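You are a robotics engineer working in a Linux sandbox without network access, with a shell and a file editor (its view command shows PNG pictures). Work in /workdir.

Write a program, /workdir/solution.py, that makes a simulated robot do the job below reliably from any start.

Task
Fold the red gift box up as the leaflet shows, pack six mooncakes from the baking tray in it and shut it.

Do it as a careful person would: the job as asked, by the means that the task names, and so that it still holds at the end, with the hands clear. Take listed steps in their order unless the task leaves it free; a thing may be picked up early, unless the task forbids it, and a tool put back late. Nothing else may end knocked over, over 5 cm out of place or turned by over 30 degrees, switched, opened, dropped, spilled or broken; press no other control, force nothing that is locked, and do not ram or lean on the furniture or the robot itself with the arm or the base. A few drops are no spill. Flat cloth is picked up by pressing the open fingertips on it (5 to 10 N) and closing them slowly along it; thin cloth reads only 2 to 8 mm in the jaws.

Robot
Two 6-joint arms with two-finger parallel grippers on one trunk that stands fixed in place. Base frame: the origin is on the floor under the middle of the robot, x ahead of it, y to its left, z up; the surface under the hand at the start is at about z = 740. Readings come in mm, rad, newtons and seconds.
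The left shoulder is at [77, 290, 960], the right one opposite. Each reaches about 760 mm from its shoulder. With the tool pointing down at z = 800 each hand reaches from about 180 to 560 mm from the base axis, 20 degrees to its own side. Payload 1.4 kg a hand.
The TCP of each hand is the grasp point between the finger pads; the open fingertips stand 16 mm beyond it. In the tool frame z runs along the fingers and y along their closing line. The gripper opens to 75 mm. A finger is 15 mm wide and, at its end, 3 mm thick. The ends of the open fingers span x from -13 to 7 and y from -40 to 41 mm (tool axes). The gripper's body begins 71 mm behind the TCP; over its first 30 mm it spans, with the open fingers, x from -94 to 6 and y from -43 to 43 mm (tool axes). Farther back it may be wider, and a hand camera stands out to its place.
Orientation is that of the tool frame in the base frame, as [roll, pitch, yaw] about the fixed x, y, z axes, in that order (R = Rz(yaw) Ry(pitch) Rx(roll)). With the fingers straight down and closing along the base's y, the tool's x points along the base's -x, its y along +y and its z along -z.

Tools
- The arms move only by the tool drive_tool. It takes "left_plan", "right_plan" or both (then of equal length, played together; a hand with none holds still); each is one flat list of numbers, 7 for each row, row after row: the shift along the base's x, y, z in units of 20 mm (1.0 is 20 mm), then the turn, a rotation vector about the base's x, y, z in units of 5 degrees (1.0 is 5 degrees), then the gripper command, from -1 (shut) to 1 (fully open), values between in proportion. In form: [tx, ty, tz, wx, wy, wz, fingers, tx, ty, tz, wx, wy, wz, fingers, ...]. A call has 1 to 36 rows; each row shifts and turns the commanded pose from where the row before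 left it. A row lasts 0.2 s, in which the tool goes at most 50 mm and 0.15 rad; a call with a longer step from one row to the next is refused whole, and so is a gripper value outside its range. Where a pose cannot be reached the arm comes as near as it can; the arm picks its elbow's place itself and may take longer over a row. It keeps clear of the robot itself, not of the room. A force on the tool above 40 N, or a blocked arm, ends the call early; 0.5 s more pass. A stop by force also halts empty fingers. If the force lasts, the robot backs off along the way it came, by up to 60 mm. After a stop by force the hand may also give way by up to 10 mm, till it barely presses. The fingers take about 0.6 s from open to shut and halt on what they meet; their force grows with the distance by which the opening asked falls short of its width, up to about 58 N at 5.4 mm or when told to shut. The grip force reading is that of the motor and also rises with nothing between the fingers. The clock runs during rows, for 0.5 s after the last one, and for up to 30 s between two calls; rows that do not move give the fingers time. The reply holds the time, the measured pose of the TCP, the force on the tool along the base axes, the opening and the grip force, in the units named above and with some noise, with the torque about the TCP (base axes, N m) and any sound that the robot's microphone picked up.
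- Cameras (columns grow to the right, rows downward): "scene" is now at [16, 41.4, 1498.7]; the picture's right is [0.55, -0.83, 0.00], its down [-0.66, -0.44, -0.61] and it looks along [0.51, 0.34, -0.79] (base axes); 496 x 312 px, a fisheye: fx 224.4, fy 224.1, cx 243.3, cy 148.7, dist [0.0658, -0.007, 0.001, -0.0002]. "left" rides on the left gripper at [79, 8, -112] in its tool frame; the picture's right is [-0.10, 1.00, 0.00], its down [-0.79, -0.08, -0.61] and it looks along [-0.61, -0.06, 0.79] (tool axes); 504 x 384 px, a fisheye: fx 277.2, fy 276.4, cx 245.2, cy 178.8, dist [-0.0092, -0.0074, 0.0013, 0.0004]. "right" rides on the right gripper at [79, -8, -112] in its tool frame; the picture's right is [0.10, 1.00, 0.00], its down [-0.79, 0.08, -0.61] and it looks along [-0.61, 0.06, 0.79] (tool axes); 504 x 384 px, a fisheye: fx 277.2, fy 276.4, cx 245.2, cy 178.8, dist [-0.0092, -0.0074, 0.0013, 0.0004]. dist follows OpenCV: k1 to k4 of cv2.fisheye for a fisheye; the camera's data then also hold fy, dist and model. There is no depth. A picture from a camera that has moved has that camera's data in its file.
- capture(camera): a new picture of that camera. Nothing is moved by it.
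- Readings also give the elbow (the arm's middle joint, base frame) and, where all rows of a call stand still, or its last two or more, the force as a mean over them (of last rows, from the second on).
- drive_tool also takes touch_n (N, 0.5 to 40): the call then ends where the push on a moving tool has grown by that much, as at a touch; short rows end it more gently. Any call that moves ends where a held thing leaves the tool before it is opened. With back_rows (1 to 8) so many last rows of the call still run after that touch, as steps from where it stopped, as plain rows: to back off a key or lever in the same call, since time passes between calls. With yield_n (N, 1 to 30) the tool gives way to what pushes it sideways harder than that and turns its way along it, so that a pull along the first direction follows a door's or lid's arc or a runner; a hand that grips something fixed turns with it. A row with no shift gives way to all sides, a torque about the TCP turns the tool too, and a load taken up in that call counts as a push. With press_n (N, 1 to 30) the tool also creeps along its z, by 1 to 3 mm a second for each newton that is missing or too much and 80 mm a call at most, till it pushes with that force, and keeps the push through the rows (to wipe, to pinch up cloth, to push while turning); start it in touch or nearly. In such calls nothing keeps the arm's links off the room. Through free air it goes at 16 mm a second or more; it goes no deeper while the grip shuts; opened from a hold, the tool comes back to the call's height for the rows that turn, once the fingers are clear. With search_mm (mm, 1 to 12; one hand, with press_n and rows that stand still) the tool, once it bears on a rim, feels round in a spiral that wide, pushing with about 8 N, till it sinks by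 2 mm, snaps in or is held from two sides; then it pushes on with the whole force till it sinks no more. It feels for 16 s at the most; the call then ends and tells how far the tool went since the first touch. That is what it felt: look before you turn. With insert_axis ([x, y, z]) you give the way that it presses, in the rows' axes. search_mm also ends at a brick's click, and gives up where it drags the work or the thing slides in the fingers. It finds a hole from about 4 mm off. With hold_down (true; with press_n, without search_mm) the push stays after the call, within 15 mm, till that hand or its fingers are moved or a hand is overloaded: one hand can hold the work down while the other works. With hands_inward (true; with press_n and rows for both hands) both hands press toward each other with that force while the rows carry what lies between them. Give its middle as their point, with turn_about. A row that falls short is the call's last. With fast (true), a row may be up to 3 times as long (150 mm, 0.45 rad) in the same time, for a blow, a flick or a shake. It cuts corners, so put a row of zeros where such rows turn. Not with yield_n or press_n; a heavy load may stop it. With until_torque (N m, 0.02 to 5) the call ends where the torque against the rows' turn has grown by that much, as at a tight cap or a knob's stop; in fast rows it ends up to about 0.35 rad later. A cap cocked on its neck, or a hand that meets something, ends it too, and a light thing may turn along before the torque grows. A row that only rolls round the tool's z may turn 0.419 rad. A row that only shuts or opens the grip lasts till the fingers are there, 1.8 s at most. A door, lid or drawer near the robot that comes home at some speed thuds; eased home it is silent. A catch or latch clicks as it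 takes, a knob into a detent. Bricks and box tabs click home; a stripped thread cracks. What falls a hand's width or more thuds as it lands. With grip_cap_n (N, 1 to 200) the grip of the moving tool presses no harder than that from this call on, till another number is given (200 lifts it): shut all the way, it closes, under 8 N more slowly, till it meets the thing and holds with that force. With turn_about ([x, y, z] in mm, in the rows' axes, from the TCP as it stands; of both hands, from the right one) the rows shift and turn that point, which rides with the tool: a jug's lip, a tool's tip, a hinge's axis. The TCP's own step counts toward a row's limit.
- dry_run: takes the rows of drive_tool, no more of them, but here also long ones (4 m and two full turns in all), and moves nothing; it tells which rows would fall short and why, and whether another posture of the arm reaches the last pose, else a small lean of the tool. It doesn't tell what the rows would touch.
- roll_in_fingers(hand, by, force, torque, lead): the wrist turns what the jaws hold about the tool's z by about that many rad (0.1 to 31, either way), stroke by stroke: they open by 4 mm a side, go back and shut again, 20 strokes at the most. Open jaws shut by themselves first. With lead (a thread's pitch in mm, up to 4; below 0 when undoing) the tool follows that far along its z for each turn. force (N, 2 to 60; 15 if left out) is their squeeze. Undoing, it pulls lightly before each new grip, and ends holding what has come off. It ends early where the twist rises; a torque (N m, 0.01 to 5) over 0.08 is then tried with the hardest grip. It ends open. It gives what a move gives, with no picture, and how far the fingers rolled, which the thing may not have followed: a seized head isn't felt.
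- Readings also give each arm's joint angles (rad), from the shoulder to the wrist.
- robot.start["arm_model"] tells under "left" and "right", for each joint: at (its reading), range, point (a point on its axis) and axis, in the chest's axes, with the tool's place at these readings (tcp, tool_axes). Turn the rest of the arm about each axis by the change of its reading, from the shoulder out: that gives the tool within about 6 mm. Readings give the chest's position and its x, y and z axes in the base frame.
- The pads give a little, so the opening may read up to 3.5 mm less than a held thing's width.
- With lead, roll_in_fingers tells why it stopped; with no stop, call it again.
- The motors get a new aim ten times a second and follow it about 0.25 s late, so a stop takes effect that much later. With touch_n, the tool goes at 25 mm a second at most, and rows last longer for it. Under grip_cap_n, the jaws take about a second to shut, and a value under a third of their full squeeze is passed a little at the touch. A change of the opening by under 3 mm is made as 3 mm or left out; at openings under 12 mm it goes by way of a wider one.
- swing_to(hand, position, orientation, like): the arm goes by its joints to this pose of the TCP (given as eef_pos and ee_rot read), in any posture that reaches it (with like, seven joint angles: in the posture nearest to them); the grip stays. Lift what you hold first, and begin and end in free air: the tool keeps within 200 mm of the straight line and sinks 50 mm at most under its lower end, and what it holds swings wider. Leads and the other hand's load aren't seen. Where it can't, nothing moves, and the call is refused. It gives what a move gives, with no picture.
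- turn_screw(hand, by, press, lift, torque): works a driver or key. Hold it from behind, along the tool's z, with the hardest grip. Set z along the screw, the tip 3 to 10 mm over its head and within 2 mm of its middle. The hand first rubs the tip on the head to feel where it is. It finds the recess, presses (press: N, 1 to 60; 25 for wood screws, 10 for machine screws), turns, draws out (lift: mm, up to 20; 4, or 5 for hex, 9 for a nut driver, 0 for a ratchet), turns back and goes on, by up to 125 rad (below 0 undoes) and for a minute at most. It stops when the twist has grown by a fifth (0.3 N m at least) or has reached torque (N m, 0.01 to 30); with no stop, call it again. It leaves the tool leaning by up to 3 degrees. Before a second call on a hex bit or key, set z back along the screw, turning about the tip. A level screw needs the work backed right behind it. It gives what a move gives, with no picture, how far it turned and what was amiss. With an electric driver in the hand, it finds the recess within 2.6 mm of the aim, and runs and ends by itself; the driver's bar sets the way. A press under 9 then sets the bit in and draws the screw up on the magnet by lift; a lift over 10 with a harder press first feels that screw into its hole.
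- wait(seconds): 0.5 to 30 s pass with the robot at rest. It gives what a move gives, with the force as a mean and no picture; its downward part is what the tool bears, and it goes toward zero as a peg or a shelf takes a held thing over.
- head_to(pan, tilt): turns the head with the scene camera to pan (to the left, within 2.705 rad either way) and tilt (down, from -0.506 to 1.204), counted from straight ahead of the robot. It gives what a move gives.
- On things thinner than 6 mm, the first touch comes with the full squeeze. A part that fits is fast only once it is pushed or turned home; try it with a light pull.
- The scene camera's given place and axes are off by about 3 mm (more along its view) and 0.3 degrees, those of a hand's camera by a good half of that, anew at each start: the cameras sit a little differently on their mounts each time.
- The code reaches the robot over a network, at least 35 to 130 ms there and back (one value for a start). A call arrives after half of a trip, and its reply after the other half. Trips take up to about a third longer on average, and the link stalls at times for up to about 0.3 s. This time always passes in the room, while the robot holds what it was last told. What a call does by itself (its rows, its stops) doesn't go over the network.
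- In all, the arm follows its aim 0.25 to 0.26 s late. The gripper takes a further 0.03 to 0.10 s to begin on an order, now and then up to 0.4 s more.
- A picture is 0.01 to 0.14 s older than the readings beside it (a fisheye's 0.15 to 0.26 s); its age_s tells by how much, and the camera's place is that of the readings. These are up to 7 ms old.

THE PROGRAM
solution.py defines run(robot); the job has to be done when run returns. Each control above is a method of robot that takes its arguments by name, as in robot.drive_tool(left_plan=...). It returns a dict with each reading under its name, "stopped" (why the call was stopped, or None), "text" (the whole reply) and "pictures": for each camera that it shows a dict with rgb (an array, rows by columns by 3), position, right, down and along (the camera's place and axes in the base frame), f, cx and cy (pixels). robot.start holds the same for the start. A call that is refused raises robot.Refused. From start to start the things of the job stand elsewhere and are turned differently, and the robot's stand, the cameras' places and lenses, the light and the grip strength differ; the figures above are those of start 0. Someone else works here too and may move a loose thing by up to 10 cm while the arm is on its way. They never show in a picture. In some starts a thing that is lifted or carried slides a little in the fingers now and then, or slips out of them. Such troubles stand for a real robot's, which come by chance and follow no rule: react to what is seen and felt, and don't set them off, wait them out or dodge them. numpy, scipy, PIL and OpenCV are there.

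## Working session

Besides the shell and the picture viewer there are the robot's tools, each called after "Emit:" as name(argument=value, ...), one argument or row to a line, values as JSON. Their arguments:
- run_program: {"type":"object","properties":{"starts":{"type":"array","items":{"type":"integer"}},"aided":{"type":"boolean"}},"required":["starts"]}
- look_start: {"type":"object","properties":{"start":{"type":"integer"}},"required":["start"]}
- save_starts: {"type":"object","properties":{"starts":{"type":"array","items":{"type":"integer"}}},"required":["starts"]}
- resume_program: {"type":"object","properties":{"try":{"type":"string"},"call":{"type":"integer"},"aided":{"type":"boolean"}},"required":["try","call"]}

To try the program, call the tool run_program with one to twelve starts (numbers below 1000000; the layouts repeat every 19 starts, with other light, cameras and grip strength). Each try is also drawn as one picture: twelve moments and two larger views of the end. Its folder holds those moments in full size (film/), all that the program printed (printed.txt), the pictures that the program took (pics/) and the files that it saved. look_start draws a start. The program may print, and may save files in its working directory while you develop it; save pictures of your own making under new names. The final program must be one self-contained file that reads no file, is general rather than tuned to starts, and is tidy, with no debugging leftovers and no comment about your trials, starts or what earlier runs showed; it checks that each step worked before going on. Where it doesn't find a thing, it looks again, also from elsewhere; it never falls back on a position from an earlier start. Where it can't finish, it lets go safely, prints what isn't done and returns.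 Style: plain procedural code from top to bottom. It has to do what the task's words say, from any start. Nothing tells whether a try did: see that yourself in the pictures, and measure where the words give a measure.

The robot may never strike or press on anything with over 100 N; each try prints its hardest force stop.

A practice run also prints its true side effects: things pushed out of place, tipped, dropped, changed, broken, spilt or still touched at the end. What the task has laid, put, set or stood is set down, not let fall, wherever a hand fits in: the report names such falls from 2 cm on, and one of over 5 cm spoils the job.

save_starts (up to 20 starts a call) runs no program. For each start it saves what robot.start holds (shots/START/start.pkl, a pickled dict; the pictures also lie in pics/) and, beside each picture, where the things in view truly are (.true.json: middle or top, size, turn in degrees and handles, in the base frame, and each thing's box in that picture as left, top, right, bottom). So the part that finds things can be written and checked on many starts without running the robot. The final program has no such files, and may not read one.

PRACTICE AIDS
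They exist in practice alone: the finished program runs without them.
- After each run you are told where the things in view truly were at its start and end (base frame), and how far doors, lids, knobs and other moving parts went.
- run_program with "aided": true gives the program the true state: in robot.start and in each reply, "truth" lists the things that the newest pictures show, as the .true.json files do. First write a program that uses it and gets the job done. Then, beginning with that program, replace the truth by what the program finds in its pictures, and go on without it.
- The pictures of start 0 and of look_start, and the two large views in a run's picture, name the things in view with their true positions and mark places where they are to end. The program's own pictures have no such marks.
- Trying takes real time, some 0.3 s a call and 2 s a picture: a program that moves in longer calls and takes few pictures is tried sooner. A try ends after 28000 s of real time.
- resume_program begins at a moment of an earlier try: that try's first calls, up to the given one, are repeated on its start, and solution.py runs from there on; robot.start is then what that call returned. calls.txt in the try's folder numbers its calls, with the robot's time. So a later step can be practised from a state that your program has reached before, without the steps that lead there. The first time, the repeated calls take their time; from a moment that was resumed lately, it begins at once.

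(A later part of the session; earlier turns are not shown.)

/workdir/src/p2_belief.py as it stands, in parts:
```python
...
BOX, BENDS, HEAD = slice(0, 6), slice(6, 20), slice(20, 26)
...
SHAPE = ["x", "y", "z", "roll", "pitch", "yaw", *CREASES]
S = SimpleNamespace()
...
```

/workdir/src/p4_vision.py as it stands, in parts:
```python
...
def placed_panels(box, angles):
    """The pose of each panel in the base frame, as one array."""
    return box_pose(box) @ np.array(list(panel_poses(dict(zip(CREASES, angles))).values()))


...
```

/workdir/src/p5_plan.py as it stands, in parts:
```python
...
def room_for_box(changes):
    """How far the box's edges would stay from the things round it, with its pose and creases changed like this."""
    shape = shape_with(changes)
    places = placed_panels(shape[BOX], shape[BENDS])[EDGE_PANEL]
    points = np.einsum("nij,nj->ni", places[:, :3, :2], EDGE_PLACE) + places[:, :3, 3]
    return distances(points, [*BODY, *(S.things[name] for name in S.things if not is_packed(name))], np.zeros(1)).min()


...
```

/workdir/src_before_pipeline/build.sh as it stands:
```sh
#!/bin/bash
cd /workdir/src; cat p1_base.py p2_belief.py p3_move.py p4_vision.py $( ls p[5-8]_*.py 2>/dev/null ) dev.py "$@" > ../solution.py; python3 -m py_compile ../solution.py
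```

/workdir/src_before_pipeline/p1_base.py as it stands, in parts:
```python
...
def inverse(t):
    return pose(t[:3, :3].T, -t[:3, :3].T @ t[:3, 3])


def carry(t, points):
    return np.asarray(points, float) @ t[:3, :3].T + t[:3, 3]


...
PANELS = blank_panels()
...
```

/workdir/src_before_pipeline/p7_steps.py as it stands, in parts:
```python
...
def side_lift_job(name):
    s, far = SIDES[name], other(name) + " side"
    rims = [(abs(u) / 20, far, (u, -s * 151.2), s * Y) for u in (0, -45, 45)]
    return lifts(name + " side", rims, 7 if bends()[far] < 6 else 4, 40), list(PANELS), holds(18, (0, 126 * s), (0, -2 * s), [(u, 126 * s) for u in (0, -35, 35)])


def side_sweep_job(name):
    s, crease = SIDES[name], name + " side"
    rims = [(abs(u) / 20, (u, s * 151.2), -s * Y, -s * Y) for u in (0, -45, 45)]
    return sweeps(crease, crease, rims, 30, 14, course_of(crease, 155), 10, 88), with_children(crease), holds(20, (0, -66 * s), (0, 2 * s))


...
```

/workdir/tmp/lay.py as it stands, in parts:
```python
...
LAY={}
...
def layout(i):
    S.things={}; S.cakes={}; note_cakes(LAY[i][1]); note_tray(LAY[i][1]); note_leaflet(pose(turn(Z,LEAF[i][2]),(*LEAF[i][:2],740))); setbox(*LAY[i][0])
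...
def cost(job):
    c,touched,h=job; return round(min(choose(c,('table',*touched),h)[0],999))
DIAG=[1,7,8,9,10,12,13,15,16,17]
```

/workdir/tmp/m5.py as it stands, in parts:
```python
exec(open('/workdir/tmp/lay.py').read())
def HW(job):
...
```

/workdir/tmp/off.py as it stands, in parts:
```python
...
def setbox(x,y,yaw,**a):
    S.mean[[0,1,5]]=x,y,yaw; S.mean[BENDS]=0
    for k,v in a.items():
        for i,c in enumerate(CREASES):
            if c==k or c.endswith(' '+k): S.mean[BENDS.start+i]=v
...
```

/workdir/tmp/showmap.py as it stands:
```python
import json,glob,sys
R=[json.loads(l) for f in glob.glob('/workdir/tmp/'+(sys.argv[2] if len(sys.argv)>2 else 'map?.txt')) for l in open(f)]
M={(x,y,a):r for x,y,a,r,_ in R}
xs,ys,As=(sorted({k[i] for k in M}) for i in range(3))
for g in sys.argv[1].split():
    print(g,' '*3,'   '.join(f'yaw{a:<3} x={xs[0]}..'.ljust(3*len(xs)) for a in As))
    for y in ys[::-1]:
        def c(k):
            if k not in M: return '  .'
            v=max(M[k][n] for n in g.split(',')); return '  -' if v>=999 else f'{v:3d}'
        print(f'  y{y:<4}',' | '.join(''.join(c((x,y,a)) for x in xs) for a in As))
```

```bash
cd /workdir/src; cat dev.py xc.py x14.py; cat ../tmp/off.py ../tmp/lay.py
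```

```text
# ---------------------------------------------------------------- development only
import pickle, os
np.set_printoptions(precision=1, suppress=True, linewidth=220)
LOG = open('log.txt', 'w')
TRUE_NAMES = {'front wall': 'front', 'wall top': 'top', 'inner wall': 'inner', 'back wall': 'back', 'lid': 'lid', 'left lid wing': 'left wing', 'right lid wing': 'right wing'}
def log(*a):
    print(*a, file=LOG, flush=True)
def truth(reply=None):
    out = {}
    for t in (reply or S.last).get('truth', []):
        n = t['name']
        if n == 'red gift box': out['box'] = (*t['centre'], t['yaw'] + 90, t['tilt'])
        elif n.startswith('red gift box ') and 'now' in t:
            n = n[13:]; n = TRUE_NAMES.get(n, n)
            out[n if n in CREASES else 'flap'] = t['now']
    return out
def short(n): return ''.join(w[0] for w in n.split()) if ' ' in n else n
def tstr():
    t = truth()
    return ' '.join(f"{short(k)}={np.round(v).astype(int)}" for k, v in t.items() if k == 'box' or abs(v - (S.seen.get(k, 0))) >= 1.5 or (S.goal['left'] and k in S.goal['left'].angles) or (S.goal['right'] and k in S.goal['right'].angles))
S.calls = 0; S.shots = 0; S.seen = {}
def notes(a): return [l[:120] for l in a['text'].split('\n') if not l.startswith(('time', 'left_', 'right_', 'chest', 'head pan', 'left joints', 'right joints')) and l.strip()]
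def trace(kind, a, b):
    if kind == 'drive':
        S.calls += 1; S.last = a; B = inverse(box_pose())
        for h in b:
            tip = carry(B @ tool_pose(h), TIP * Z); g = S.goal[h]
            e = tip - carry(B @ g.tool, TIP * Z) if g else 0
            log(f"#{S.calls} t={a['time']:.0f} {h[0]} tip", tip, 'e', e, [round(v) for k, v in g.angles.items() if k in CREASES] if g else '', 'F', B[:3, :3] @ a[h + '_contact_force'], 'gap', a[h + '_finger_gap'], a[h + '_grip_force'], a['stopped'] or '', '|', tstr(), notes(a) or '')
    elif kind == 'picture':
        S.calls += 1; S.last = a
    elif kind == 'fit':
        fit, view = a, b; S.shots += 1
        im = cv2.resize(view.rgb[:, :, ::-1], None, fx=2, fy=2, interpolation=cv2.INTER_CUBIC)
        cs, _ = cv2.findContours(view.hidden.astype(np.uint8), cv2.RETR_LIST, cv2.CHAIN_APPROX_NONE)
        cv2.drawContours(im, [c * 2 for c in cs], -1, (200, 100, 0), 1)
        if fit is not None:
            for p, ok in zip(fit.pixels, fit.agree): cv2.circle(im, tuple(np.round(2 * p + .5).astype(int)), 1, (0, 255, 0) if ok else (0, 255, 255), -1)
            log(f"#{S.calls} look {view.name} n={len(fit.agree)} ok={fit.agree.mean():.2f} chi={fit.surprise:.0f} box", (S.mean[BOX] + fit.y[6:12])[[0, 1, 5]], ' '.join(f'{short(k)}={v:.0f}' for k, v in zip(CREASES, S.mean[BENDS] + fit.y[12:]) if abs(v - S.seen.get(k, 0)) > 3), '|', tstr())
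        cv2.putText(im, f'#{S.calls}', (5, 25), 0, .8, (0, 255, 255), 2)
        cv2.imwrite(f'v{S.calls:03d}_{view.name}.jpg', im)
def save_state(name):
    pickle.dump({k: v for k, v in vars(S).items() if k not in ('robot', 'view')}, open(f'state_{name}.pkl', 'wb')); log('STATE', name, 'after call', S.calls)
def load_state(robot, path):
    vars(S).update(pickle.load(open(path, 'rb'))); S.robot = robot; S.stepwise = 0; S.seen = bends(); S.blocks = {}; S.things = {k: (*v, False)[:3] for k, v in S.things.items()}

def show(best):
    c,h,st,ho=best
    if h is None: return 'NONE'
    d=lambda r: f"z{np.round(r[:,2],1)}x{np.round(r[:,0],1)}"
    rot=box_pose()[:3,:3].T@st()[2].tool[:3,:3]
    rim=[tuple(map(int,a)) for a in st.args if isinstance(a,tuple) and len(a)==2 and not isinstance(a[0],str)]
    return f"{c:4.0f} {st.func.__name__[:-5]} {h[0]} {rim[0] if rim else ''} {d(rot)}" + (f" hold {ho.args[:1+(ho.func is clamp_path)]} {d(ho.args[1+(ho.func is clamp_path)])}" if ho else '')
def cheat():
    t = truth(); S.seen.update(t)
    for k, v in t.items():
        if k != 'box' and abs(bends()[k] - v) > 3: log('  cheat', k, round(bends()[k]), v); expect(k, v, 2)
def things_from_truth(reply):
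    S.things, S.cakes = {}, {}
    for t in reply.get('truth', []):
        if t['name'] == 'baking tray': S.things['tray'] = block(pose(turn(Z, t['yaw']), t['centre']), t['size'])
        if t['name'] == 'mooncake': place_cake(f'cake {len(S.cakes)}', np.array(t['centre']) - 12.5 * Z)
def place_cake(name, foot):
    S.cakes[name] = foot; S.things[name] = block(pose(place=foot + 12.5 * Z), (49, 49, 25), True)
def hand_rot(hand, place, lean, spin=0, roll=0):
    d = np.asarray(place)[:2] - S.arm[hand].points[0][:2]
    return turn(Z, np.degrees(np.arctan2(d[1], d[0]))) @ turn(Y, -lean) @ turn(X, roll) @ turn(Z, spin) @ DOWN
def calibrate(robot):
    begin(robot); things_from_truth(robot.start)
    move({h: [step_to(RESTS[h], 75, speed=200)] for h in HANDS})
    take_reply(robot.head_to(pan=0.35, tilt=1.1)); S.calls += 1
    view = take_picture('scene'); log('search', search_box(view), S.mean[BOX])
    fit = fit_box(view); trace('fit', fit, view); accept(fit)
    for hand, views in [('left', [(0, 0, 130, 5, 0, 0), (-30, 20, 80, 15, 45, 10), (0, 0, 60, 15, -35, -15)]), ('right', [(-30, -60, 130, 25, 0, 0), (-30, -50, 80, 35, -50, 10), (-30, -50, 60, 30, 30, -15)])]:
        for u, v, z, lean, spin, roll in views:
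            p = carry(box_pose(), (u, v, z))
            travel(hand, pose(hand_rot(hand, p, lean, spin, roll), p), 75)
            look(hand)
        go_to_rest(hand)
    look('scene')
def peek(cam='scene'):
    S.last = S.robot.capture(camera=cam); S.calls += 1; log('peek', tstr())
def do(name, job):
    log('=====', name)
    carry_out(*job); save_state(name)
def guarded(f):
    def run(robot):
        import traceback
        try: f(robot)
        except Exception: log(traceback.format_exc()[-900:]); peek()
    return run
def spring(hand):
    """force from the joints' deflection, box frame, with friction taken off in the sense last moved"""
    arm, q = S.arm[hand], read_joints(hand)
    tool, points, axes = chain(arm, q)
    J = np.cross(axes, carry(tool, TIP * Z) - points) / 1000
    d = joints_for(arm, S.aim[hand]) - q
    f = np.linalg.lstsq(J * GIVE[:, None] / LAG[:, None], (d - LAG * S.sense[hand]) / LAG, rcond=None)[0]
    return box_pose()[:3, :3].T @ f
STEPS = [('ll', lambda: side_lift_job('left')), ('rl', lambda: side_lift_job('right')), ('ls', lambda: side_sweep_job('left')), ('rs', lambda: side_sweep_job('right')),
         ('lbe', lambda: ear_job('left', 'back', 156, 2)), ('lfe', lambda: ear_job('left', 'front', 160, 3)), ('rfe', lambda: ear_job('right', 'front', 160, 3)),
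         ('fl', lambda: tilt_job('front', (68, 60))), ('fr', front_roll_job),
         ('shift', lambda: shift_job((340, 150, 10))), ('rbe', lambda: ear_job('right', 'back', 156, 2)), 
         ('bl', lambda: tilt_job('back', (66, 58, 50, 42))), ('lwl', lambda: wing_start_job('left')), ('rwl', lambda: wing_start_job('right')), ('lws', lambda: wing_sweep_job('left')), ('rws', lambda: wing_sweep_job('right')),
         ('bs', back_job), ('bs2', back_job), ('shift2', lambda: shift_job((340, 130, 32))), ('flap', flap_job)]
def steps(robot, state, first, last, watch=()):
    load_state(robot, '/workdir/runs/' + state + '.pkl'); S.watch = watch
    names = [n for n, _ in STEPS]
    for name, job in STEPS[names.index(first):names.index(last) + 1]:
        S.stepwise = name in getattr(S, 'watch', ())
        do(name, job())
        t = truth()
        if name in ('ll', 'rl', 'fl', 'bl') and t.get({'ll': 'left side', 'rl': 'right side', 'fl': 'front', 'bl': 'back'}[name], 9) < 4: raise Failed('lift')
def pack(robot, slots=SLOTS):
    things_from_truth(pickle.load(open('/workdir/tmp/truth2.pkl', 'rb')))
    look('scene')
    for slot in slots:
        B = inverse(box_pose())
        for n in list(S.cakes): del S.things[n], S.cakes[n]
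        for c in find_cakes(S.view): place_cake(f'cake {len(S.cakes)}', c)
        log('seen', [np.round(carry(B, c)[:2]).astype(int).tolist() for c in S.cakes.values()])
        name = min((n for n in S.cakes if np.abs(carry(B, S.cakes[n])[:2]).max() > 110), key=lambda n: np.linalg.norm(carry(B, S.cakes[n])))
        log('=====', name, slot)
        for _ in range(3):
            c, touched, _h = cake_job(name, slot)
            cost, hand, stroke, _h = choose(c, ('table', *touched)); log('PLAN', show((cost, hand, stroke, None)))
            travel(hand, stroke()[0].tool, 72); look(hand)
            near = min(find_cakes(S.view), key=lambda c: np.linalg.norm(c - S.cakes[name])); off = near - S.cakes[name]; log('off', off)
            place_cake(name, near)
            if np.linalg.norm(off) < 12: break
        if not follow(hand, stroke()[:-5]): raise Failed('stopped')
        box_may_have_moved(2); look(hand)
        if not follow(hand, stroke()[-5:]): raise Failed('stopped')
        go_to_rest(hand); look('scene')
        log('cakes', [np.round(carry(inverse(box_pose()), t['centre'])).astype(int).tolist()[:2] for t in S.last['truth'] if t['name'] == 'mooncake'])
    place_cake(name, carry(box_pose(), (*slot, CARD)))
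    S.view = None; save_state('packed')
def keep(name):
    v = take_picture(name); S.kept.append(v)
@guarded
def run(robot):
    begin(robot); things_from_truth(robot.start); S.kept = []
    move({h: [step_to(RESTS[h], 75, speed=200)] for h in HANDS})
    take_reply(robot.head_to(pan=0.35, tilt=1.1)); S.calls += 1
    view = take_picture('scene'); log('search', search_box(view), S.mean[BOX])
    fit = fit_box(view); trace('fit', fit, view); accept(fit); S.kept.append(view)
    look('left'); S.kept.append(S.view); look('right'); S.kept.append(S.view)
    travel('left', pose(turn(Z, 75) @ turn(Y, -20) @ DOWN, (150, 620, 1080)), 75)
    look('scene'); S.kept.append(S.view); keep('left')
    go_to_rest('left')
    for hand, views in [('left', [(0, 0, 130, 5, 0, 0), (-30, 20, 80, 15, 45, 10)])]:
        for u, v, z, lean, spin, roll in views:
            p = carry(box_pose(), (u, v, z))
            travel(hand, pose(hand_rot(hand, p, lean, spin, roll), p), 75)
            look(hand); S.kept.append(S.view)
        go_to_rest(hand)
    for v in S.kept: v.pose = camera_pose(v, S.mean)
    pickle.dump((S.kept, S.mean), open('views.pkl', 'wb')); S.kept = S.view = None
    save_state('cal')
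    x, y, yaw = S.mean[[0, 1, 5]]
    target = (x + 10, y + 40, yaw + np.clip(25 - yaw, -25, 25)); log('target', np.array(target))
    S.stepwise = 1
    carry_out(drags(target), ['floor'])
import sys, os, time, pickle
os.chdir('/workdir/tmp')
exec(open('/workdir/solution.py').read())
class Fake:
    start = pickle.load(open('/workdir/shots/3/start.pkl','rb'))
begin(Fake)
def setbox(x,y,yaw,**a):
    S.mean[[0,1,5]]=x,y,yaw; S.mean[BENDS]=0
    for k,v in a.items():
        for i,c in enumerate(CREASES):
            if c==k or c.endswith(' '+k): S.mean[BENDS.start+i]=v
from collections import Counter
def why(hand, path, touched):
    arm=S.arm[hand]; q=joints_for(arm,np.array([p.tool for p in path]))
    low = np.maximum(arm.range[:, 0], (-180, -180, 25, -180, 10, -180)); high = np.minimum(arm.range[:, 1], (180, 180, 180, 180, 170, 180))
    m=np.stack([q-low,high-q])
    if m.min()<5:
        i=np.unravel_index(m.argmin(),m.shape); return f"J{i[2]+1}{'-+'[i[0]]}", m.min()-5
    names=["table",*PANELS,*S.things]; worst=(99,)
    for k,p in enumerate(path):
        c=arm_spheres(hand,p.tool[None],p.width)
        blocks=[block(pose(place=(0, 0, TABLE - 500)), (4000, 4000, 1000)), *box_blocks(p.angles), *S.things.values()]
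        g=distances(c,blocks)[0]; near=[n in touched for n in names]; g[:FINGER_ENDS,near]=np.inf; g[:50,near]+=8
        i=np.unravel_index(g.argmin(),g.shape); part='tip' if i[0]<34 else 'fing' if i[0]<50 else 'body' if i[0]<71 else 'cam' if i[0]<74 else 'link'
        worst=min(worst,(g.min(),f'{names[i[1]]}/{part}@{k}'))
        a=aim_for(hand,q[k],0,p.push); ca=arm_spheres(hand,a[None],p.width)
        worst=min(worst,(distances(c,BODY)[:,:-3].min()-5,f'plate@{k}'),(distances(ca,BODY)[:,:-3].min()-8,f'plateaim@{k}'),(room_from_robot(c)-4.9,'self'),(room_from_robot(ca)-7.9,'selfaim'))
        if slack(arm,joints_for(arm,a))<1.5: return 'aimslack',0
    return ('ok ' if worst[0]>=2 else '')+worst[1], worst[0]
def WHY(job):
    S.blocks={}
    for h in HANDS:
        c=Counter(); best={}
        for cost,st in job[0]:
            r,v=why(h,st(),('table',*job[1])); c[r]+=1; best[r]=max(best.get(r,-999),v)
        print('     ',h,*[f"{k}:{n},{round(best[k])}" for k,n in sorted(c.items(),key=lambda e:-best[e[0]])[:5]])
def T(name,job,w=False):
    t=time.time(); c,touched,h=job; b=choose(c,('table',*touched),h); print('  ',name,show(b),round(time.time()-t,1))
    if w: WHY(job)
    return b
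def load(p): load_state(Fake,'/workdir/runs/'+p+'.pkl')
def why_steered(stroke,touched):
    stages=stroke(repeat(ROTATIONS))
    for hand in HANDS:
        arm=S.arm[hand]; out=[]
        for point in stages:
            spare = slack(arm, joints_for(arm, point.tool)); own = point.cost + (1 + ROTATIONS[:, 2, 2]) * 25
            index = np.flatnonzero((spare > 7) & (own < 30))
            if len(index)==0: out.append(f'0/{(spare>7).sum()}'); continue
            centres = arm_spheres(hand, point.tool[index], point.gap)
            room = np.minimum(room_from_things(centres, point.angles, touched), room_from_robot(centres) - 12)
            out.append(f'{(room>3).sum()}/{len(index)}')
        print('    ',hand,' '.join(out))
def why_hold(job, n=6):
    c,touched,hs=job; S.blocks={}; out=[]
    for hand in HANDS:
        held=[(hc,h,review(other(hand),h(),HELD)) for hc,h in hs]; held=[x for x in held if x[2]]
        for cost,st in c:
            w=review(hand,st(),('table',*touched))
            if not w: continue
            best=max(((min(apart(a,b[-1:]).min() for a,b in zip(w.spheres,r.spheres)),i) for i,(hc,h,r) in enumerate(held)),default=None)
            if best: out.append((round(best[0]),round(min(room_from_things(held[best[1]][2].spheres[0][-1:],p.angles,HELD).min() for p in w.path)),show((cost,hand,st,held[best[1]][1]))))
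    for o in sorted(out,reverse=True)[:n]: print('    ',*o)
import json, glob
class Shot:
    def __init__(s, st): s.start = st
    def capture(s, camera): return s.start
def start_view(i, cam='scene'):
    st = pickle.load(open(f'/workdir/shots/{i}/start.pkl','rb')); begin(Shot(st))
    return take_picture(cam), json.load(open(f'/workdir/shots/{i}/pics/000_{cam}.true.json'))['things']
exec(open('/workdir/tmp/off.py').read())
LEAF={0:(650,540,-95),1:(302,765,-37),2:(722,519,-75),3:(738,530,-73),4:(682,552,-89),5:(758,437,-91),6:(718,546,-95),7:(239,637,-49),8:(226,639,-45),9:(246,591,-46),10:(313,652,-61),11:(857,424,-71),12:(363,770,-25),13:(282,681,-57),14:(759,443,-81),15:(366,664,-29),16:(303,655,-51),17:(419,703,-40),18:(730,468,-85)}
LAY={}
for i in range(19):
    tr=[t for c in ('scene','left','right') for t in json.load(open(f'/workdir/shots/{i}/pics/000_{c}.true.json'))['things']]
    b=[t for t in tr if t['name']=='red gift box'][0]
    cakes=[np.array([*c,743.5]) for c in {tuple(t['centre'][:2]) for t in tr if t['name']=='mooncake'}]
    LAY[i]=((*b['centre'][:2],b['yaw']+90),cakes)
def layout(i):
    S.things={}; S.cakes={}; note_cakes(LAY[i][1]); note_tray(LAY[i][1]); note_leaflet(pose(turn(Z,LEAF[i][2]),(*LEAF[i][:2],740))); setbox(*LAY[i][0])
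st1=dict(side=86); st2=dict(side=87,ear=90); st3=dict(side=90,ear=90,front=90,top=82,inner=98)
def cost(job):
    c,touched,h=job; return round(min(choose(c,('table',*touched),h)[0],999))
DIAG=[1,7,8,9,10,12,13,15,16,17]
```

```bash
cd /workdir/src; ./build.sh xc.py x14.py; cd ../tmp; cat > m6.py <<'E'
exec(open('/workdir/tmp/lay.py').read())
for i in map(int,sys.argv[1:]):
    layout(i); x0,y0,yaw=LAY[i][0]; print('layout',i,np.round(LAY[i][0]), 'room',round(room_for_box({})))
    for y in (130,160,190,220):
        row=[]
        for x in (330,360,390,420):
            setbox(x,y,yaw); r=room_for_box({})
            if r<-0 or r==0: row.append('    --     '); continue
            s=''
            for n in ('right','left'):
                setbox(x,y,yaw); a=cost(side_lift_job(n))
                if a<999:
                    S.mean[SHAPE.index(n+' side')]=12; b=cost(side_sweep_job(n))
                else: b=999
                s+= (n[0].upper() if b<999 else n[0]) if a<999 else '.'
            row.append(f'{s} room{r:4.0f}')
        print('  ',y,*row,flush=True)
E
(OMP_NUM_THREADS=1 timeout 550 python3 m6.py 7 9 10 > o6a.txt 2>&1 &  OMP_NUM_THREADS=1 timeout 550 python3 m6.py 13 15 16 > o6b.txt 2>&1; wait); cat o6a.txt o6b.txt
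```

```text
layout 7 [279. 132.  54.] room 0
   130     --          --          --          --     
   160     --          --          --          --     
   190     --          --          --          --     
   220     --          --          --          --     
layout 9 [385. 110.  65.] room 2
   130     --          --          --          --     
   160     --          --          --          --     
   190     --          --          --          --     
   220     --          --          --          --     
layout 10 [348. 223.  18.] room 31
   130     --          --          --          --     
   160 RL room  12 RL room   3     --          --     
   190 Rl room  40 RL room  31 RL room  25 RL room  11
   220 .. room  28 R. room  38 R. room  47 Rl room  35
layout 13 [252. 163.  36.] room 0
   130     --          --          --          --     
   160     --          --          --          --     
   190 RL room  16     --          --          --     
   220 .L room  39 .L room  23 RL room   5     --     
layout 15 [295. 119.  51.] room 9
   130 .l room   4     --          --          --     
   160 .l room  29 RL room  13     --          --     
   190 .l room   4     --          --      RL room   5
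   220     --          --          --          --     
layout 16 [284. 142.  40.] room 1
   130 .L room  34 RL room  18     --          --     
   160 .L room  39 RL room  40 RL room  20 r. room   1
   190 .L room  16 RL room  34 RL room  43 RL room  23
   220     --      RL room   9 RL room  22 RL room  40
```

```bash
cd /workdir/tmp; cat > m7.py <<'E'
exec(open('/workdir/tmp/lay.py').read())
def px(p): p=np.asarray(p); return np.round(np.stack([ (900-p[...,1])*0.28, (850-p[...,0])*0.28],-1)).astype(np.int32)
def draw(i):
    im=np.full((260,370,3),255,np.uint8)
    for x in range(0,900,100): cv2.line(im,tuple(px((x,900)).tolist()),tuple(px((x,-450)).tolist()),(225,225,225))
    for y in range(-400,900,100): cv2.line(im,tuple(px((-100,y)).tolist()),tuple(px((900,y)).tolist()),(225,225,225) if y else (150,150,150))
    for n,(pl,h,cyl) in S.things.items():
        if n=='leaflet': continue
        c=carry(inverse(pl),[(a*h[0],b*h[1],0) for a,b in ((1,1),(1,-1),(-1,-1),(-1,1))])
        if cyl: cv2.circle(im,tuple(px(c.mean(0)).tolist()),7,(0,140,255))
        else: cv2.polylines(im,[px(c)],True,(80,80,80))
    for pl,p in zip(placed_panels(S.mean[BOX],S.mean[BENDS]),PANELS.values()):
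        cv2.polylines(im,[px(carry(pl,np.c_[p.outline,np.zeros(len(p.outline))]))],True,(0,0,220))
    for y in (300,-300): cv2.circle(im,tuple(px((60,y)).tolist()),4,(200,0,0),-1)
    cv2.putText(im,str(i),(5,20),0,.7,(0,0,0),2)
    return im
ims=[]
for i in DIAG+[2,3]: layout(i); ims.append(draw(i))
cv2.imwrite('lay.png',np.vstack([np.hstack(ims[k:k+4]) for k in (0,4,8)]))
E
python3 m7.py
```

```text
(no output)
```

View /workdir/tmp/lay.png

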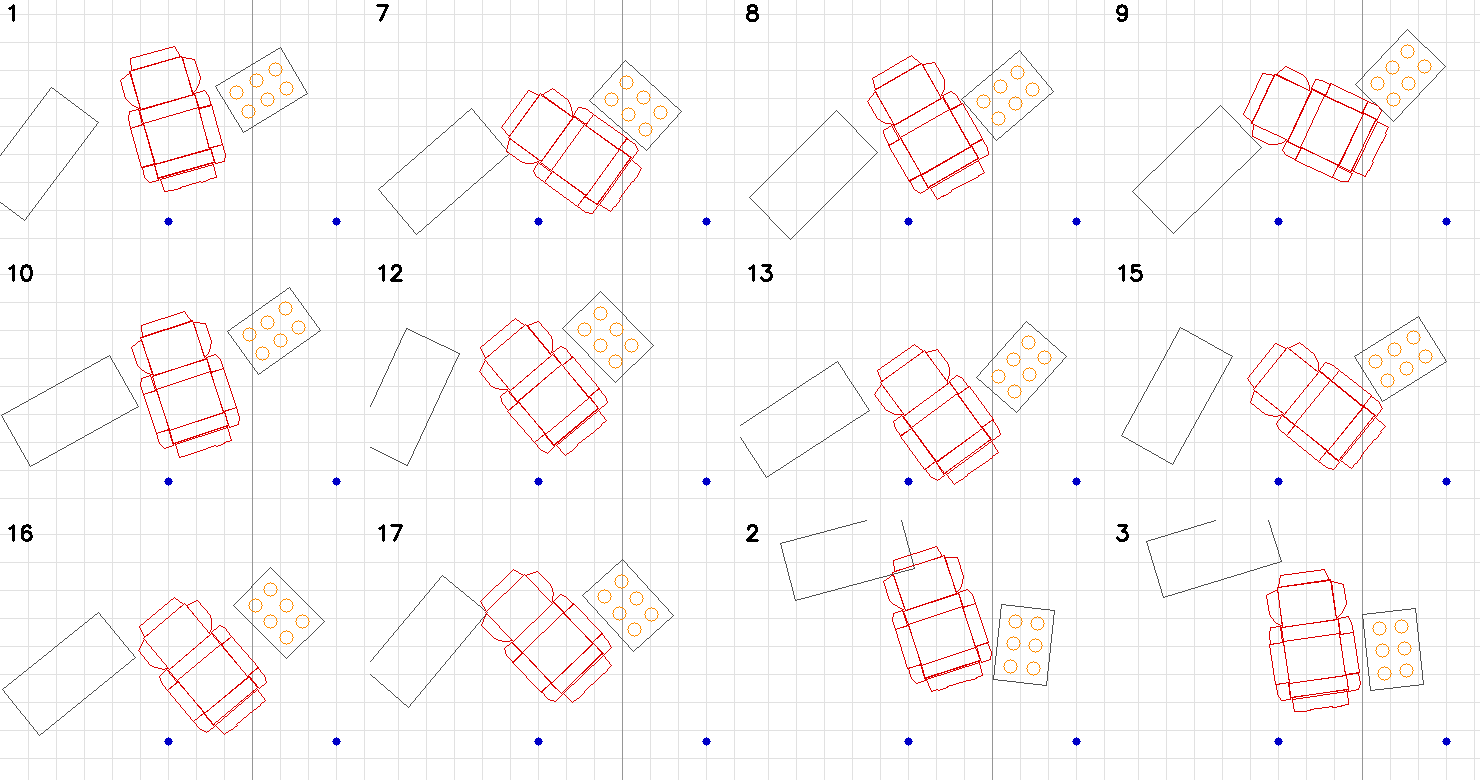

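```bash
cd /workdir/runs; for n in 1 13 12; do echo "== $n"; grep -n -A40 '^target' 079_start$n/log.txt | grep -E 'target|PLAN|tip' | sed -E 's/ +/ /g' | cut -c1-170 | tail -n 16; done
```

```text
== 1
16:target [374.6 312.9 25. ]
17-PLAN 0 drag l (0, 0) z[ 0. -0. -1.]x[-1. -0. 0.]
18-#15 t=25 l tip [ 0.3 0.2 96.9] e [ 0.3 0.2 -1.1] [] F [1.2 1. 1.6] gap 70.0 0.0 | box=[365 271 741 16 0] 
20-#18 t=26 l tip [ 0.7 0.8 97. ] e [ 0.7 0.8 -1. ] [] F [0.8 0.2 1.2] gap 70.0 0.0 | box=[365 271 741 16 0] 
21-#19 t=28 l tip [ 0.9 0.4 11.8] e [ 0.9 0.4 -1.2] [] F [-0.2 -0.4 2.1] gap 70.0 0.1 | box=[365 271 741 16 0] 
22-#20 t=28 l tip [0.2 0.9 3.8] e [0.2 0.9 0.8] [] F [0.4 0.4 4.2] gap 70.0 0.0 | box=[365 271 741 16 0] 
23-#21 t=30 l tip [0.3 0.8 3.9] e [0.3 0.8 0.9] [] F [-0.6 3.2 14.2] gap 69.6 0.0 | box=[365 271 741 16 0] 
24-#22 t=30 l tip [2.2 5.3 3.6] e [-3. -3.7 0.6] [] F [-7.6 -1.8 11.1] gap 70.3 1.3 | box=[366 274 741 16 0] 
25-#23 t=31 l tip [10.7 17.9 4. ] e [ 0.3 -0. 1. ] [] F [-3.2 -2.8 8.1] gap 70.0 0.6 | box=[370 285 741 16 0] 
26-#24 t=32 l tip [14.7 24.5 3.8] e [-1. -2.3 0.8] [] F [-2.6 -3.6 9.1] gap 70.0 0.4 | box=[372 290 742 17 0] 
27-#25 t=33 l tip [19.8 33.9 3.6] e [-1.1 -1.9 0.6] [] F [-4.7 -3. 9.5] gap 70.0 0.3 | box=[375 297 741 17 0] 
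28-#26 t=33 l tip [20.2 33.9 3.7] e [-0.7 -1.9 0.7] [] F [ 1.5 -0.5 7.8] gap 70.0 0.1 | box=[375 297 741 17 0] 
29-#27 t=34 l tip [20.2 33.8 4.1] e [-0.7 -2. 1.1] [] F [ 1.4 -1. 2.4] gap 70.0 0.0 | box=[375 297 741 17 0] 
30-#28 t=35 l tip [19.1 36.8 21.5] e [-1.8 1. -1.5] [] F [ 1.9 -0.5 -2.6] gap 70.0 0.0 | box=[375 297 742 17 0] 
31-#29 t=37 l tip [19.9 35.4 97.1] e [-1. -0.4 -0.9] [] F [-1.1 -0.4 -2.5] gap 70.0 0.0 | box=[375 297 742 17 0] 
33-#31 t=39 l tip [-56.7 129.9 244.1] e [ 0.5 -1.7 0.1] [] F [ 0.6 -1.1 -1. ] gap 74.9 0.0 | box=[375 297 742 17 0] 
== 13
16:target [262.1 204.1 25. ]
17-PLAN 3 drag l (0, 0) z[-0. -0. -1.]x[0.5 0.9 0. ]
18-#15 t=28 l tip [-1.9 1.6 94.2] e [-1.9 1.6 -3.8] [] F [-0.4 0.1 -0.2] gap 70.0 0.1 | box=[252 163 741 36 0] 
20-#18 t=29 l tip [ 0.2 1.2 97.7] e [ 0.2 1.2 -0.3] [] F [ 0.8 -2. -2. ] gap 70.0 0.0 | box=[252 163 741 36 0] 
21-#19 t=30 l tip [-1.2 2.2 12.3] e [-1.2 2.2 -0.7] [] F [ 0.5 -0.5 2.7] gap 70.0 0.1 | box=[252 163 741 36 0] 
22-#20 t=31 l tip [-0.6 2.8 2.8] e [-0.6 2.8 -0.2] [] F [-0.2 -0.7 3.2] gap 70.0 0.2 | box=[252 163 741 36 0] 
23-#21 t=32 l tip [-1.1 2.8 2.7] e [-1.1 2.8 -0.3] [] F [-2.4 2.5 11. ] gap 69.8 0.0 | box=[252 163 741 36 0] 
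24-#22 t=33 l tip [ 9.9 12.4 3.2] e [2. 5.8 0.2] [] F [-0.9 -2.1 6.4] gap 70.0 0.0 | box=[254 173 741 35 0] 
25-#23 t=34 l tip [15. 14.9 3.2] e [-0.7 1.7 0.2] [] F [-4.2 -3.5 10.4] gap 69.7 0.1 | box=[256 176 741 34 0] 
26-#24 t=35 l tip [21.5 20.8 3. ] e [-2.1 0.9 0. ] [] F [-4. -1.1 9. ] gap 69.8 0.0 | box=[257 184 741 34 0] 
27-#25 t=36 l tip [31.1 27.1 3.1] e [-0.4 0.5 0.1] [] F [-1.9 -5.5 8.3] gap 70.0 0.0 | box=[260 193 741 33 0] 
28-#26 t=36 l tip [29.5 26.8 2.7] e [-2. 0.3 -0.3] [] F [-1.3 2.7 8.5] gap 70.0 0.2 | box=[260 193 741 33 0] 
29-#27 t=38 l tip [32. 27.8 3.6] e [0.4 1.3 0.6] [] F [-2. 2.8 0.3] gap 70.0 0.1 | box=[260 193 742 33 0] 
30-#28 t=39 l tip [31.9 24.4 24.3] e [ 0.4 -2.2 1.3] [] F [ 1.2 -2.2 -3.3] gap 70.0 0.1 | box=[260 193 742 33 0] 
31-#29 t=40 l tip [32.6 27.6 98.5] e [1.1 1. 0.5] [] F [-1. -0.2 -2.2] gap 70.0 0.0 | box=[260 193 742 33 0] 
33-#31 t=47 l tip [132.6 170.7 243.1] e [ 0.2 2. -0.9] [] F [-1.7 -0.4 -1.7] gap 75.0 0.0 | box=[260 193 742 33 0] 
== 12
16:target [354.1 287.2 25. ]
17-PLAN 0 drag l (0, 0) z[-0. 0. -1.]x[-1. -0. -0.]
18-#15 t=25 l tip [-3. 0.2 97.6] e [-3. 0.2 -0.4] [] F [ 0.2 -0.4 0.2] gap 70.0 0.1 | box=[353 246 741 40 0] 
20-#18 t=26 l tip [-0.6 0.6 96.6] e [-0.6 0.6 -1.4] [] F [-1.8 1.3 0.5] gap 70.0 0.1 | box=[353 246 741 40 0] 
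21-#19 t=27 l tip [-2.5 1.7 11.8] e [-2.5 1.7 -1.2] [] F [-0.8 0. 1.4] gap 70.0 0.1 | box=[353 246 741 40 0] 
22-#20 t=28 l tip [-1.4 1. 3.9] e [-1.4 1. 0.9] [] F [ 0.2 -0.5 4.4] gap 70.0 0.0 | box=[353 246 741 40 0] 
23-#21 t=29 l tip [-1.1 1.5 3.2] e [-1.1 1.5 0.2] [] F [ 0.9 0.8 13.4] gap 70.0 0.1 | box=[353 246 741 40 0] 
24-#22 t=30 l tip [7.6 5.9 3.7] e [-0.9 -0. 0.7] [] F [-5.2 -0.3 9.1] gap 70.2 0.7 | box=[354 251 741 40 0] 
25-#23 t=31 l tip [16.6 11.3 3. ] e [-0.3 -0.5 -0. ] [] F [-5.7 0.7 10. ] gap 70.2 1.0 | box=[356 260 741 39 0] 
26-#24 t=32 l tip [24.5 16.9 3. ] e [-0.9 -0.9 0. ] [] F [-4.3 -2.6 9.4] gap 70.4 1.3 | box=[358 267 741 37 0] 
27-#25 t=33 l tip [33. 22.8 3.1] e [-0.8 -1. 0.1] [] F [-6.5 0.4 9.1] gap 70.4 1.0 | box=[359 275 741 36 0] 
28-#26 t=34 l tip [32.9 22.8 3.2] e [-0.9 -1. 0.2] [] F [-0.8 0.6 6.8] gap 70.2 0.6 | box=[359 275 741 36 0] 
29-#27 t=35 l tip [32.8 23.1 4.3] e [-1. -0.7 1.3] [] F [-0.4 0.3 0.2] gap 70.0 0.1 | box=[359 275 742 36 0] 
30-#28 t=36 l tip [32.8 23.9 22.3] e [-1. 0.1 -0.7] [] F [ 1.2 -1.8 -2.1] gap 70.0 0.1 | box=[359 275 742 36 0] 
31-#29 t=37 l tip [34. 24. 97.7] e [ 0.1 0.2 -0.3] [] F [-0.9 -1.2 -1.7] gap 70.0 0.2 | box=[359 275 742 36 0] 
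33-#31 t=40 l tip [ 21.9 147.3 245.4] e [0.6 0.9 1.4] [] F [-0.7 0.2 -0.9] gap 75.0 0.0 | box=[359 275 742 36 0] 
```

```bash
cd /workdir/src; cat x12.py x13.py; cd ../tmp; python3 showmap.py "ll rl ls,rs lfe,rfe lbe,rbe fl fr bl lwl,rwl lws,rws bs flap lid" | cut -c1-200 | head -n 90
```

```text
def assume(point, spread=5):
    for name, value in point.angles.items(): expect(name, value, spread)
def where(hand): log('   at', hand, carry(inverse(box_pose()) @ tool_pose(hand), TIP * Z), S.now[hand + '_contact_force'])
def shut_lid(robot):
    cost, hand, swing, tuck, prop = lid_plan(start=[32, 0, 50])
    helper = other(hand); log('PLAN', cost, hand)
    travel(hand, tuck()[0].tool, tuck()[0].gap); look(hand)
    follow(hand, tuck()[:3]); go(helper, step_to(shifted(S.goal[helper].tool, 50 * Z))); assume(tuck()[2])
    go_to_rest(helper)
    follow(hand, tuck()[3:6]); assume(tuck()[5])
    travel(helper, prop()[0].tool, 60); box_may_have_moved(3); look(helper); look('scene')
    follow(helper, prop()); peek()
    S.view = None; save_state('propped')
    follow(hand, tuck()[6:]); assume(tuck()[-1]); peek()
    go(helper, *[step_to(p.tool, p.gap, speed=80) for p in prop()[-2::-1]])
    for h in (hand, helper): go_to_rest(h)
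    look('scene'); keep_still(hand, 10); peek()
@guarded
def run(robot):
    load_state(robot, '/workdir/runs/075_start2/state_swung.pkl'); S.stepwise = 1
    shut_lid(robot)
def assume(point, spread=5):
    for name, value in point.angles.items(): expect(name, value, spread)
@guarded
def run(robot):
    load_state(robot, '/workdir/runs/075_start2/state_swung.pkl')
    cost, hand, swing, tuck, prop = lid_plan(start=[32, 0, 50])
    load_state(robot, '/workdir/runs/077_start2/state_propped.pkl'); S.stepwise = 1
    helper = other(hand)
    follow(hand, tuck()[6:]); assume(tuck()[-1]); peek()
    go(helper, *[step_to(p.tool, p.gap, speed=80) for p in prop()[-2::-1]])
    for h in (hand, helper): go_to_rest(h)
    look('scene'); keep_still(hand, 10); peek()
ll     yaw-10 x=300..       yaw5   x=300..       yaw20  x=300..       yaw35  x=300..       yaw50  x=300..    
  y230    .  .  .  .  .  . |   -  -  -  -  -  - |   -  -  -  - 18  - |   .  - 15 10  .  . |   .  .  .  .  .  .
  y180    .  .  .  .  .  . |   - 19 22  9 14 14 |   - 14  8  7  7 12 |   . 10  4  7  7  . |   .  .  .  .  .  .
  y130    -  - 12 14 15 20 |  23  7  5  5  7  7 |   5  2  6  4  5  7 |   5  5  2  4  4  7 |  11  6  3  4  7  7
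  y80     - 27  7  9  8 12 |   7  6  2  5  4  7 |   4  6  2  2  2  4 |   3  2  2  2  2  4 |  10  6  8  2  4  7
rl     yaw-10 x=300..       yaw5   x=300..       yaw20  x=300..       yaw35  x=300..       yaw50  x=300..    
  y230    .  .  .  .  .  . |   6  0  1  1  1  2 |   5  4  4  1  3  6 |   . 20  4  7  .  . |   .  .  .  .  .  .
  y180    .  .  .  .  .  . |   2  0  0  0  2  2 |   8  2  6  3  4  2 |   . 21  4  4  3  . |   .  .  .  .  .  .
  y130    1  0  0  0  1  1 |   5  0  0  1  4  2 |   8  2  3  4  3  2 |   - 20  6  4  3  3 |   -  - 24 11  9 11
  y80     1  0  0  3  1  1 |   3  0  2  1  1  1 |  12  6  3  1  2  5 |   - 24 10  8  7  7 |   -  - 25 12 11 14
ls,rs     yaw-10 x=300..       yaw5   x=300..       yaw20  x=300..       yaw35  x=300..       yaw50  x=300..    
  y230    .  .  .  .  .  . |   5  1  2  4  5  5 |   7  4  2  6  5  5 |   . 18 11  7  .  . |   .  .  .  .  .  .
  y180    .  .  .  .  .  . |   4  1  1  1  1  4 |   9  4  2  1  1  5 |   . 17  7  4  6  . |   .  .  .  .  .  .
  y130    3  1  0  0  2  4 |   4  0  1  1  1  1 |   6  3  1  2  3  4 |  23 14  8  4  3  5 |   -  - 22  7 12  9
  y80     3  1  0  0  0  0 |   4  0  0  1  0  2 |   6  3  1  0  2  1 |  23 16  6  2  3  3 |   -  - 21  7  7  9
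lfe,rfe     yaw-10 x=300..       yaw5   x=300..       yaw20  x=300..       yaw35  x=300..       yaw50  x=300..    
  y230    .  .  .  .  .  . |   -  - 24 36 34 39 |   -  -  - 27 24 25 |   .  -  - 33  .  . |   .  .  .  .  .  .
  y180    .  .  .  .  .  . |   -  - 23 20 18 22 |   -  -  - 21 20 18 |   .  -  - 25 22  . |   .  .  .  .  .  .
  y130    -  - 22 15 13 15 |   -  - 23 13 17 14 |   -  -  - 17 18 17 |   -  -  - 24 18 17 |   -  -  -  - 20 18
  y80     -  - 22 13 10 12 |   -  - 16 13 11 11 |   -  -  - 18 13 16 |   -  -  - 20 17 15 |   -  -  - 27 17 17
lbe,rbe     yaw-10 x=300..       yaw5   x=300..       yaw20  x=300..       yaw35  x=300..       yaw50  x=300..    
  y230    .  .  .  .  .  . |  25 45 56 42 31 41 |  41 39 26 27 37 39 |   . 24 24 21  .  . |   .  .  .  .  .  .
  y180    .  .  .  .  .  . |  13 12 23 36 43 49 |  24 25 27 24 32  - |   . 25 21 22 29  . |   .  .  .  .  .  .
  y130   17 12 13 11 13 24 |  13 12 14 16 38  - |  18 22 18 27 34  - |  25 21 21 26 34  - |  19 18 15 17 20  -
  y80    14 15 11 10 13 15 |  16 12 10 10 16 27 |  17 20 17 22  -  - |  16 15 20 22  -  - |  21 14 14 16  -  -
fl     yaw-10 x=300..       yaw5   x=300..       yaw20  x=300..       yaw35  x=300..       yaw50  x=300..    
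  y230    .  .  .  .  .  . |   -  - 16 11  0  0 |   - 15  8  0  0  0 |   .  5  2  2  .  . |   .  .  .  .  .  .
  y180    .  .  .  .  .  . |   -  - 16  5  0  0 |   - 17 10  0  0  2 |   .  7  3  2  2  . |   .  .  .  .  .  .
  y130    -  - 27 14  7  1 |   -  - 23 13  5  0 |   - 15  7  5  3  4 |   9  2  7  2  6  6 |   4  6  3  4 11  7
  y80     -  - 27 15  5  4 |   -  - 16 12  0  4 |   - 13  6  3  1  2 |   9  8  4  3  7  6 |   1  5  7  4  8  4
fr     yaw-10 x=300..       yaw5   x=300..       yaw20  x=300..       yaw35  x=300..       yaw50  x=300..    
  y230    .  .  .  .  .  . |   -  -  -  -  -  - |   -  -  -  -  - 11 |   .  -  - 22  .  . |   .  .  .  .  .  .
  y180    .  .  .  .  .  . |   -  -  -  -  - 13 |   -  -  -  - 20  7 |   .  -  - 17  7  . |   .  .  .  .  .  .
  y130    -  -  -  - 29 22 |   -  -  -  -  -  7 |   -  -  -  - 20  2 |   -  -  - 15  7  2 |   - 25 14  7  2  7
  y80     -  -  -  - 27  7 |   -  -  -  -  -  4 |   -  -  -  - 20  2 |   -  -  - 15  7  2 |   - 25 14  7  2  2
bl     yaw-10 x=300..       yaw5   x=300..       yaw20  x=300..       yaw35  x=300..       yaw50  x=300..    
  y230    .  .  .  .  .  . |  19 13 16 16 16 17 |  12 13 13 15 15 16 |   . 11 10  9  .  . |   .  .  .  .  .  .
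  y180    .  .  .  .  .  . |  27 13 15 15 16 17 |  12 13 16 12 13 14 |   . 11 10 10 12  . |   .  .  .  .  .  .
  y130   15 17 17 17 17 23 |  27 13 16 16 16 17 |  15 17 14 11 13 14 |   9 13 11  7  9 13 |   4  8  6  3  5  7
  y80    15 13 14 17 19 23 |   - 13 16 13 17 18 |  16 17 14 11 13 15 |  10 14  8  5 10 12 |   4  8  2  2  3  5
lwl,rwl     yaw-10 x=300..       yaw5   x=300..       yaw20  x=300..       yaw35  x=300..       yaw50  x=300..    
  y230    .  .  .  .  .  . |   5  9  -  -  -  - |   -  -  -  -  -  - |   .  -  -  -  .  . |   .  .  .  .  .  .
  y180    .  .  .  .  .  . |   7  9 14  -  -  - |  14  -  -  -  -  - |   .  -  -  -  -  . |   .  .  .  .  .  .
  y130    5  7  8  7  9 13 |   5  7 12 12  -  - |   9 12  -  -  -  - |  23  -  -  -  -  - |   -  -  -  -  -  -
  y80     0  1  5  6  7  9 |   5  5  7 12 14  - |   5  7 12  -  -  - |   7  -  -  -  -  - |   -  -  -  -  -  -
lws,rws     yaw-10 x=300..       yaw5   x=300..       yaw20  x=300..       yaw35  x=300..       yaw50  x=300..    
  y230    .  .  .  .  .  . |  12 21 27 32  -  - |  26  -  -  -  -  - |   .  -  -  -  .  . |   .  .  .  .  .  .
  y180    .  .  .  .  .  . |  10 12 12 27 27  - |  17 24 29  -  -  - |   .  -  -  -  -  . |   .  .  .  .  .  .
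  y130    8 10  8 11 14 15 |   8 10 12 12 25 29 |  11 12 20 22  -  - |  16 20 24  -  -  - |  20 28  -  -  -  -
  y80     8  6  8 10 13 15 |   8 10 10 14 12 26 |   8 12 12 16 20  - |  11 13 16 21  -  - |  11 17 20 39  -  -
bs     yaw-10 x=300..       yaw5   x=300..       yaw20  x=300..       yaw35  x=300..       yaw50  x=300..    
  y230    .  .  .  .  .  . |  35 24 10  7  6 11 |  31 16  8  8  6  6 |   . 16  3  3  .  . |   .  .  .  .  .  .
  y180    .  .  .  .  .  . |  34 11 10  6  6 18 |  27 16  5  6  6  6 |   . 16  4  3  6  . |   .  .  .  .  .  .
  y130   41 19  6  6 14 18 |  33  5  6  6  6 18 |  28 16  4  6  6  6 |  18 18 12  9 10 10 |  18 18 17 21 18 18
  y80    36 16  6  6 18 22 |  35  6  6  6  6 18 |  29 18  9  6  6  6 |  20 20 13 13 13 17 |  19 22 17 24 23 24
flap     yaw-10 x=300..       yaw5   x=300..       yaw20  x=300..       yaw35  x=300..       yaw50  x=300..    
  y230    .  .  .  .  .  . |   8  -  -  -  -  - |   -  -  -  -  -  - |   .  -  -  -  .  . |   .  .  .  .  .  .
  y180    .  .  .  .  .  . |  11  -  -  -  -  - |   -  -  -  -  -  - |   .  6  4  3  6  . |   .  .  .  .  .  .
  y130    6  7  3  3  8  - |   -  -  -  -  -  - |   8 11  -  -  -  - |   3  7  6  3  6  3 |   7  5  2  2  2  2
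  y80     4  5  5  5  -  - |   -  -  -  -  -  - |   7  5  5  6  -  - |   4  4  6  3  3  3 |   4  3  4  2  2  2
lid     yaw-10 x=300..       yaw5   x=300..       yaw20  x=300..       yaw35  x=300..       yaw50  x=300..    
  y230    .  .  .  .  .  . |   -  -  -  - 56  - |   -  - 60 42 40  - |   . 58 42 37  .  . |   .  .  .  .  .  .
  y180    .  .  .  .  .  . |   -  -  - 54 42  - |   -  - 55 38 40 40 |   . 53 40 36 36  . |   .  .  .  .  .  .
  y130    - 67  - 60  -  - |   -  - 63 43 41  - |   -  - 57 38 40 40 |  53 45 43 35 46 43 |  44 38 34 32 36 40
  y80     - 61 46  -  -  - |   -  - 65 45 48  - |   -  - 56 39 39 40 |  51 57 39 35 42 33 |  45 39 35 34 36 40
```

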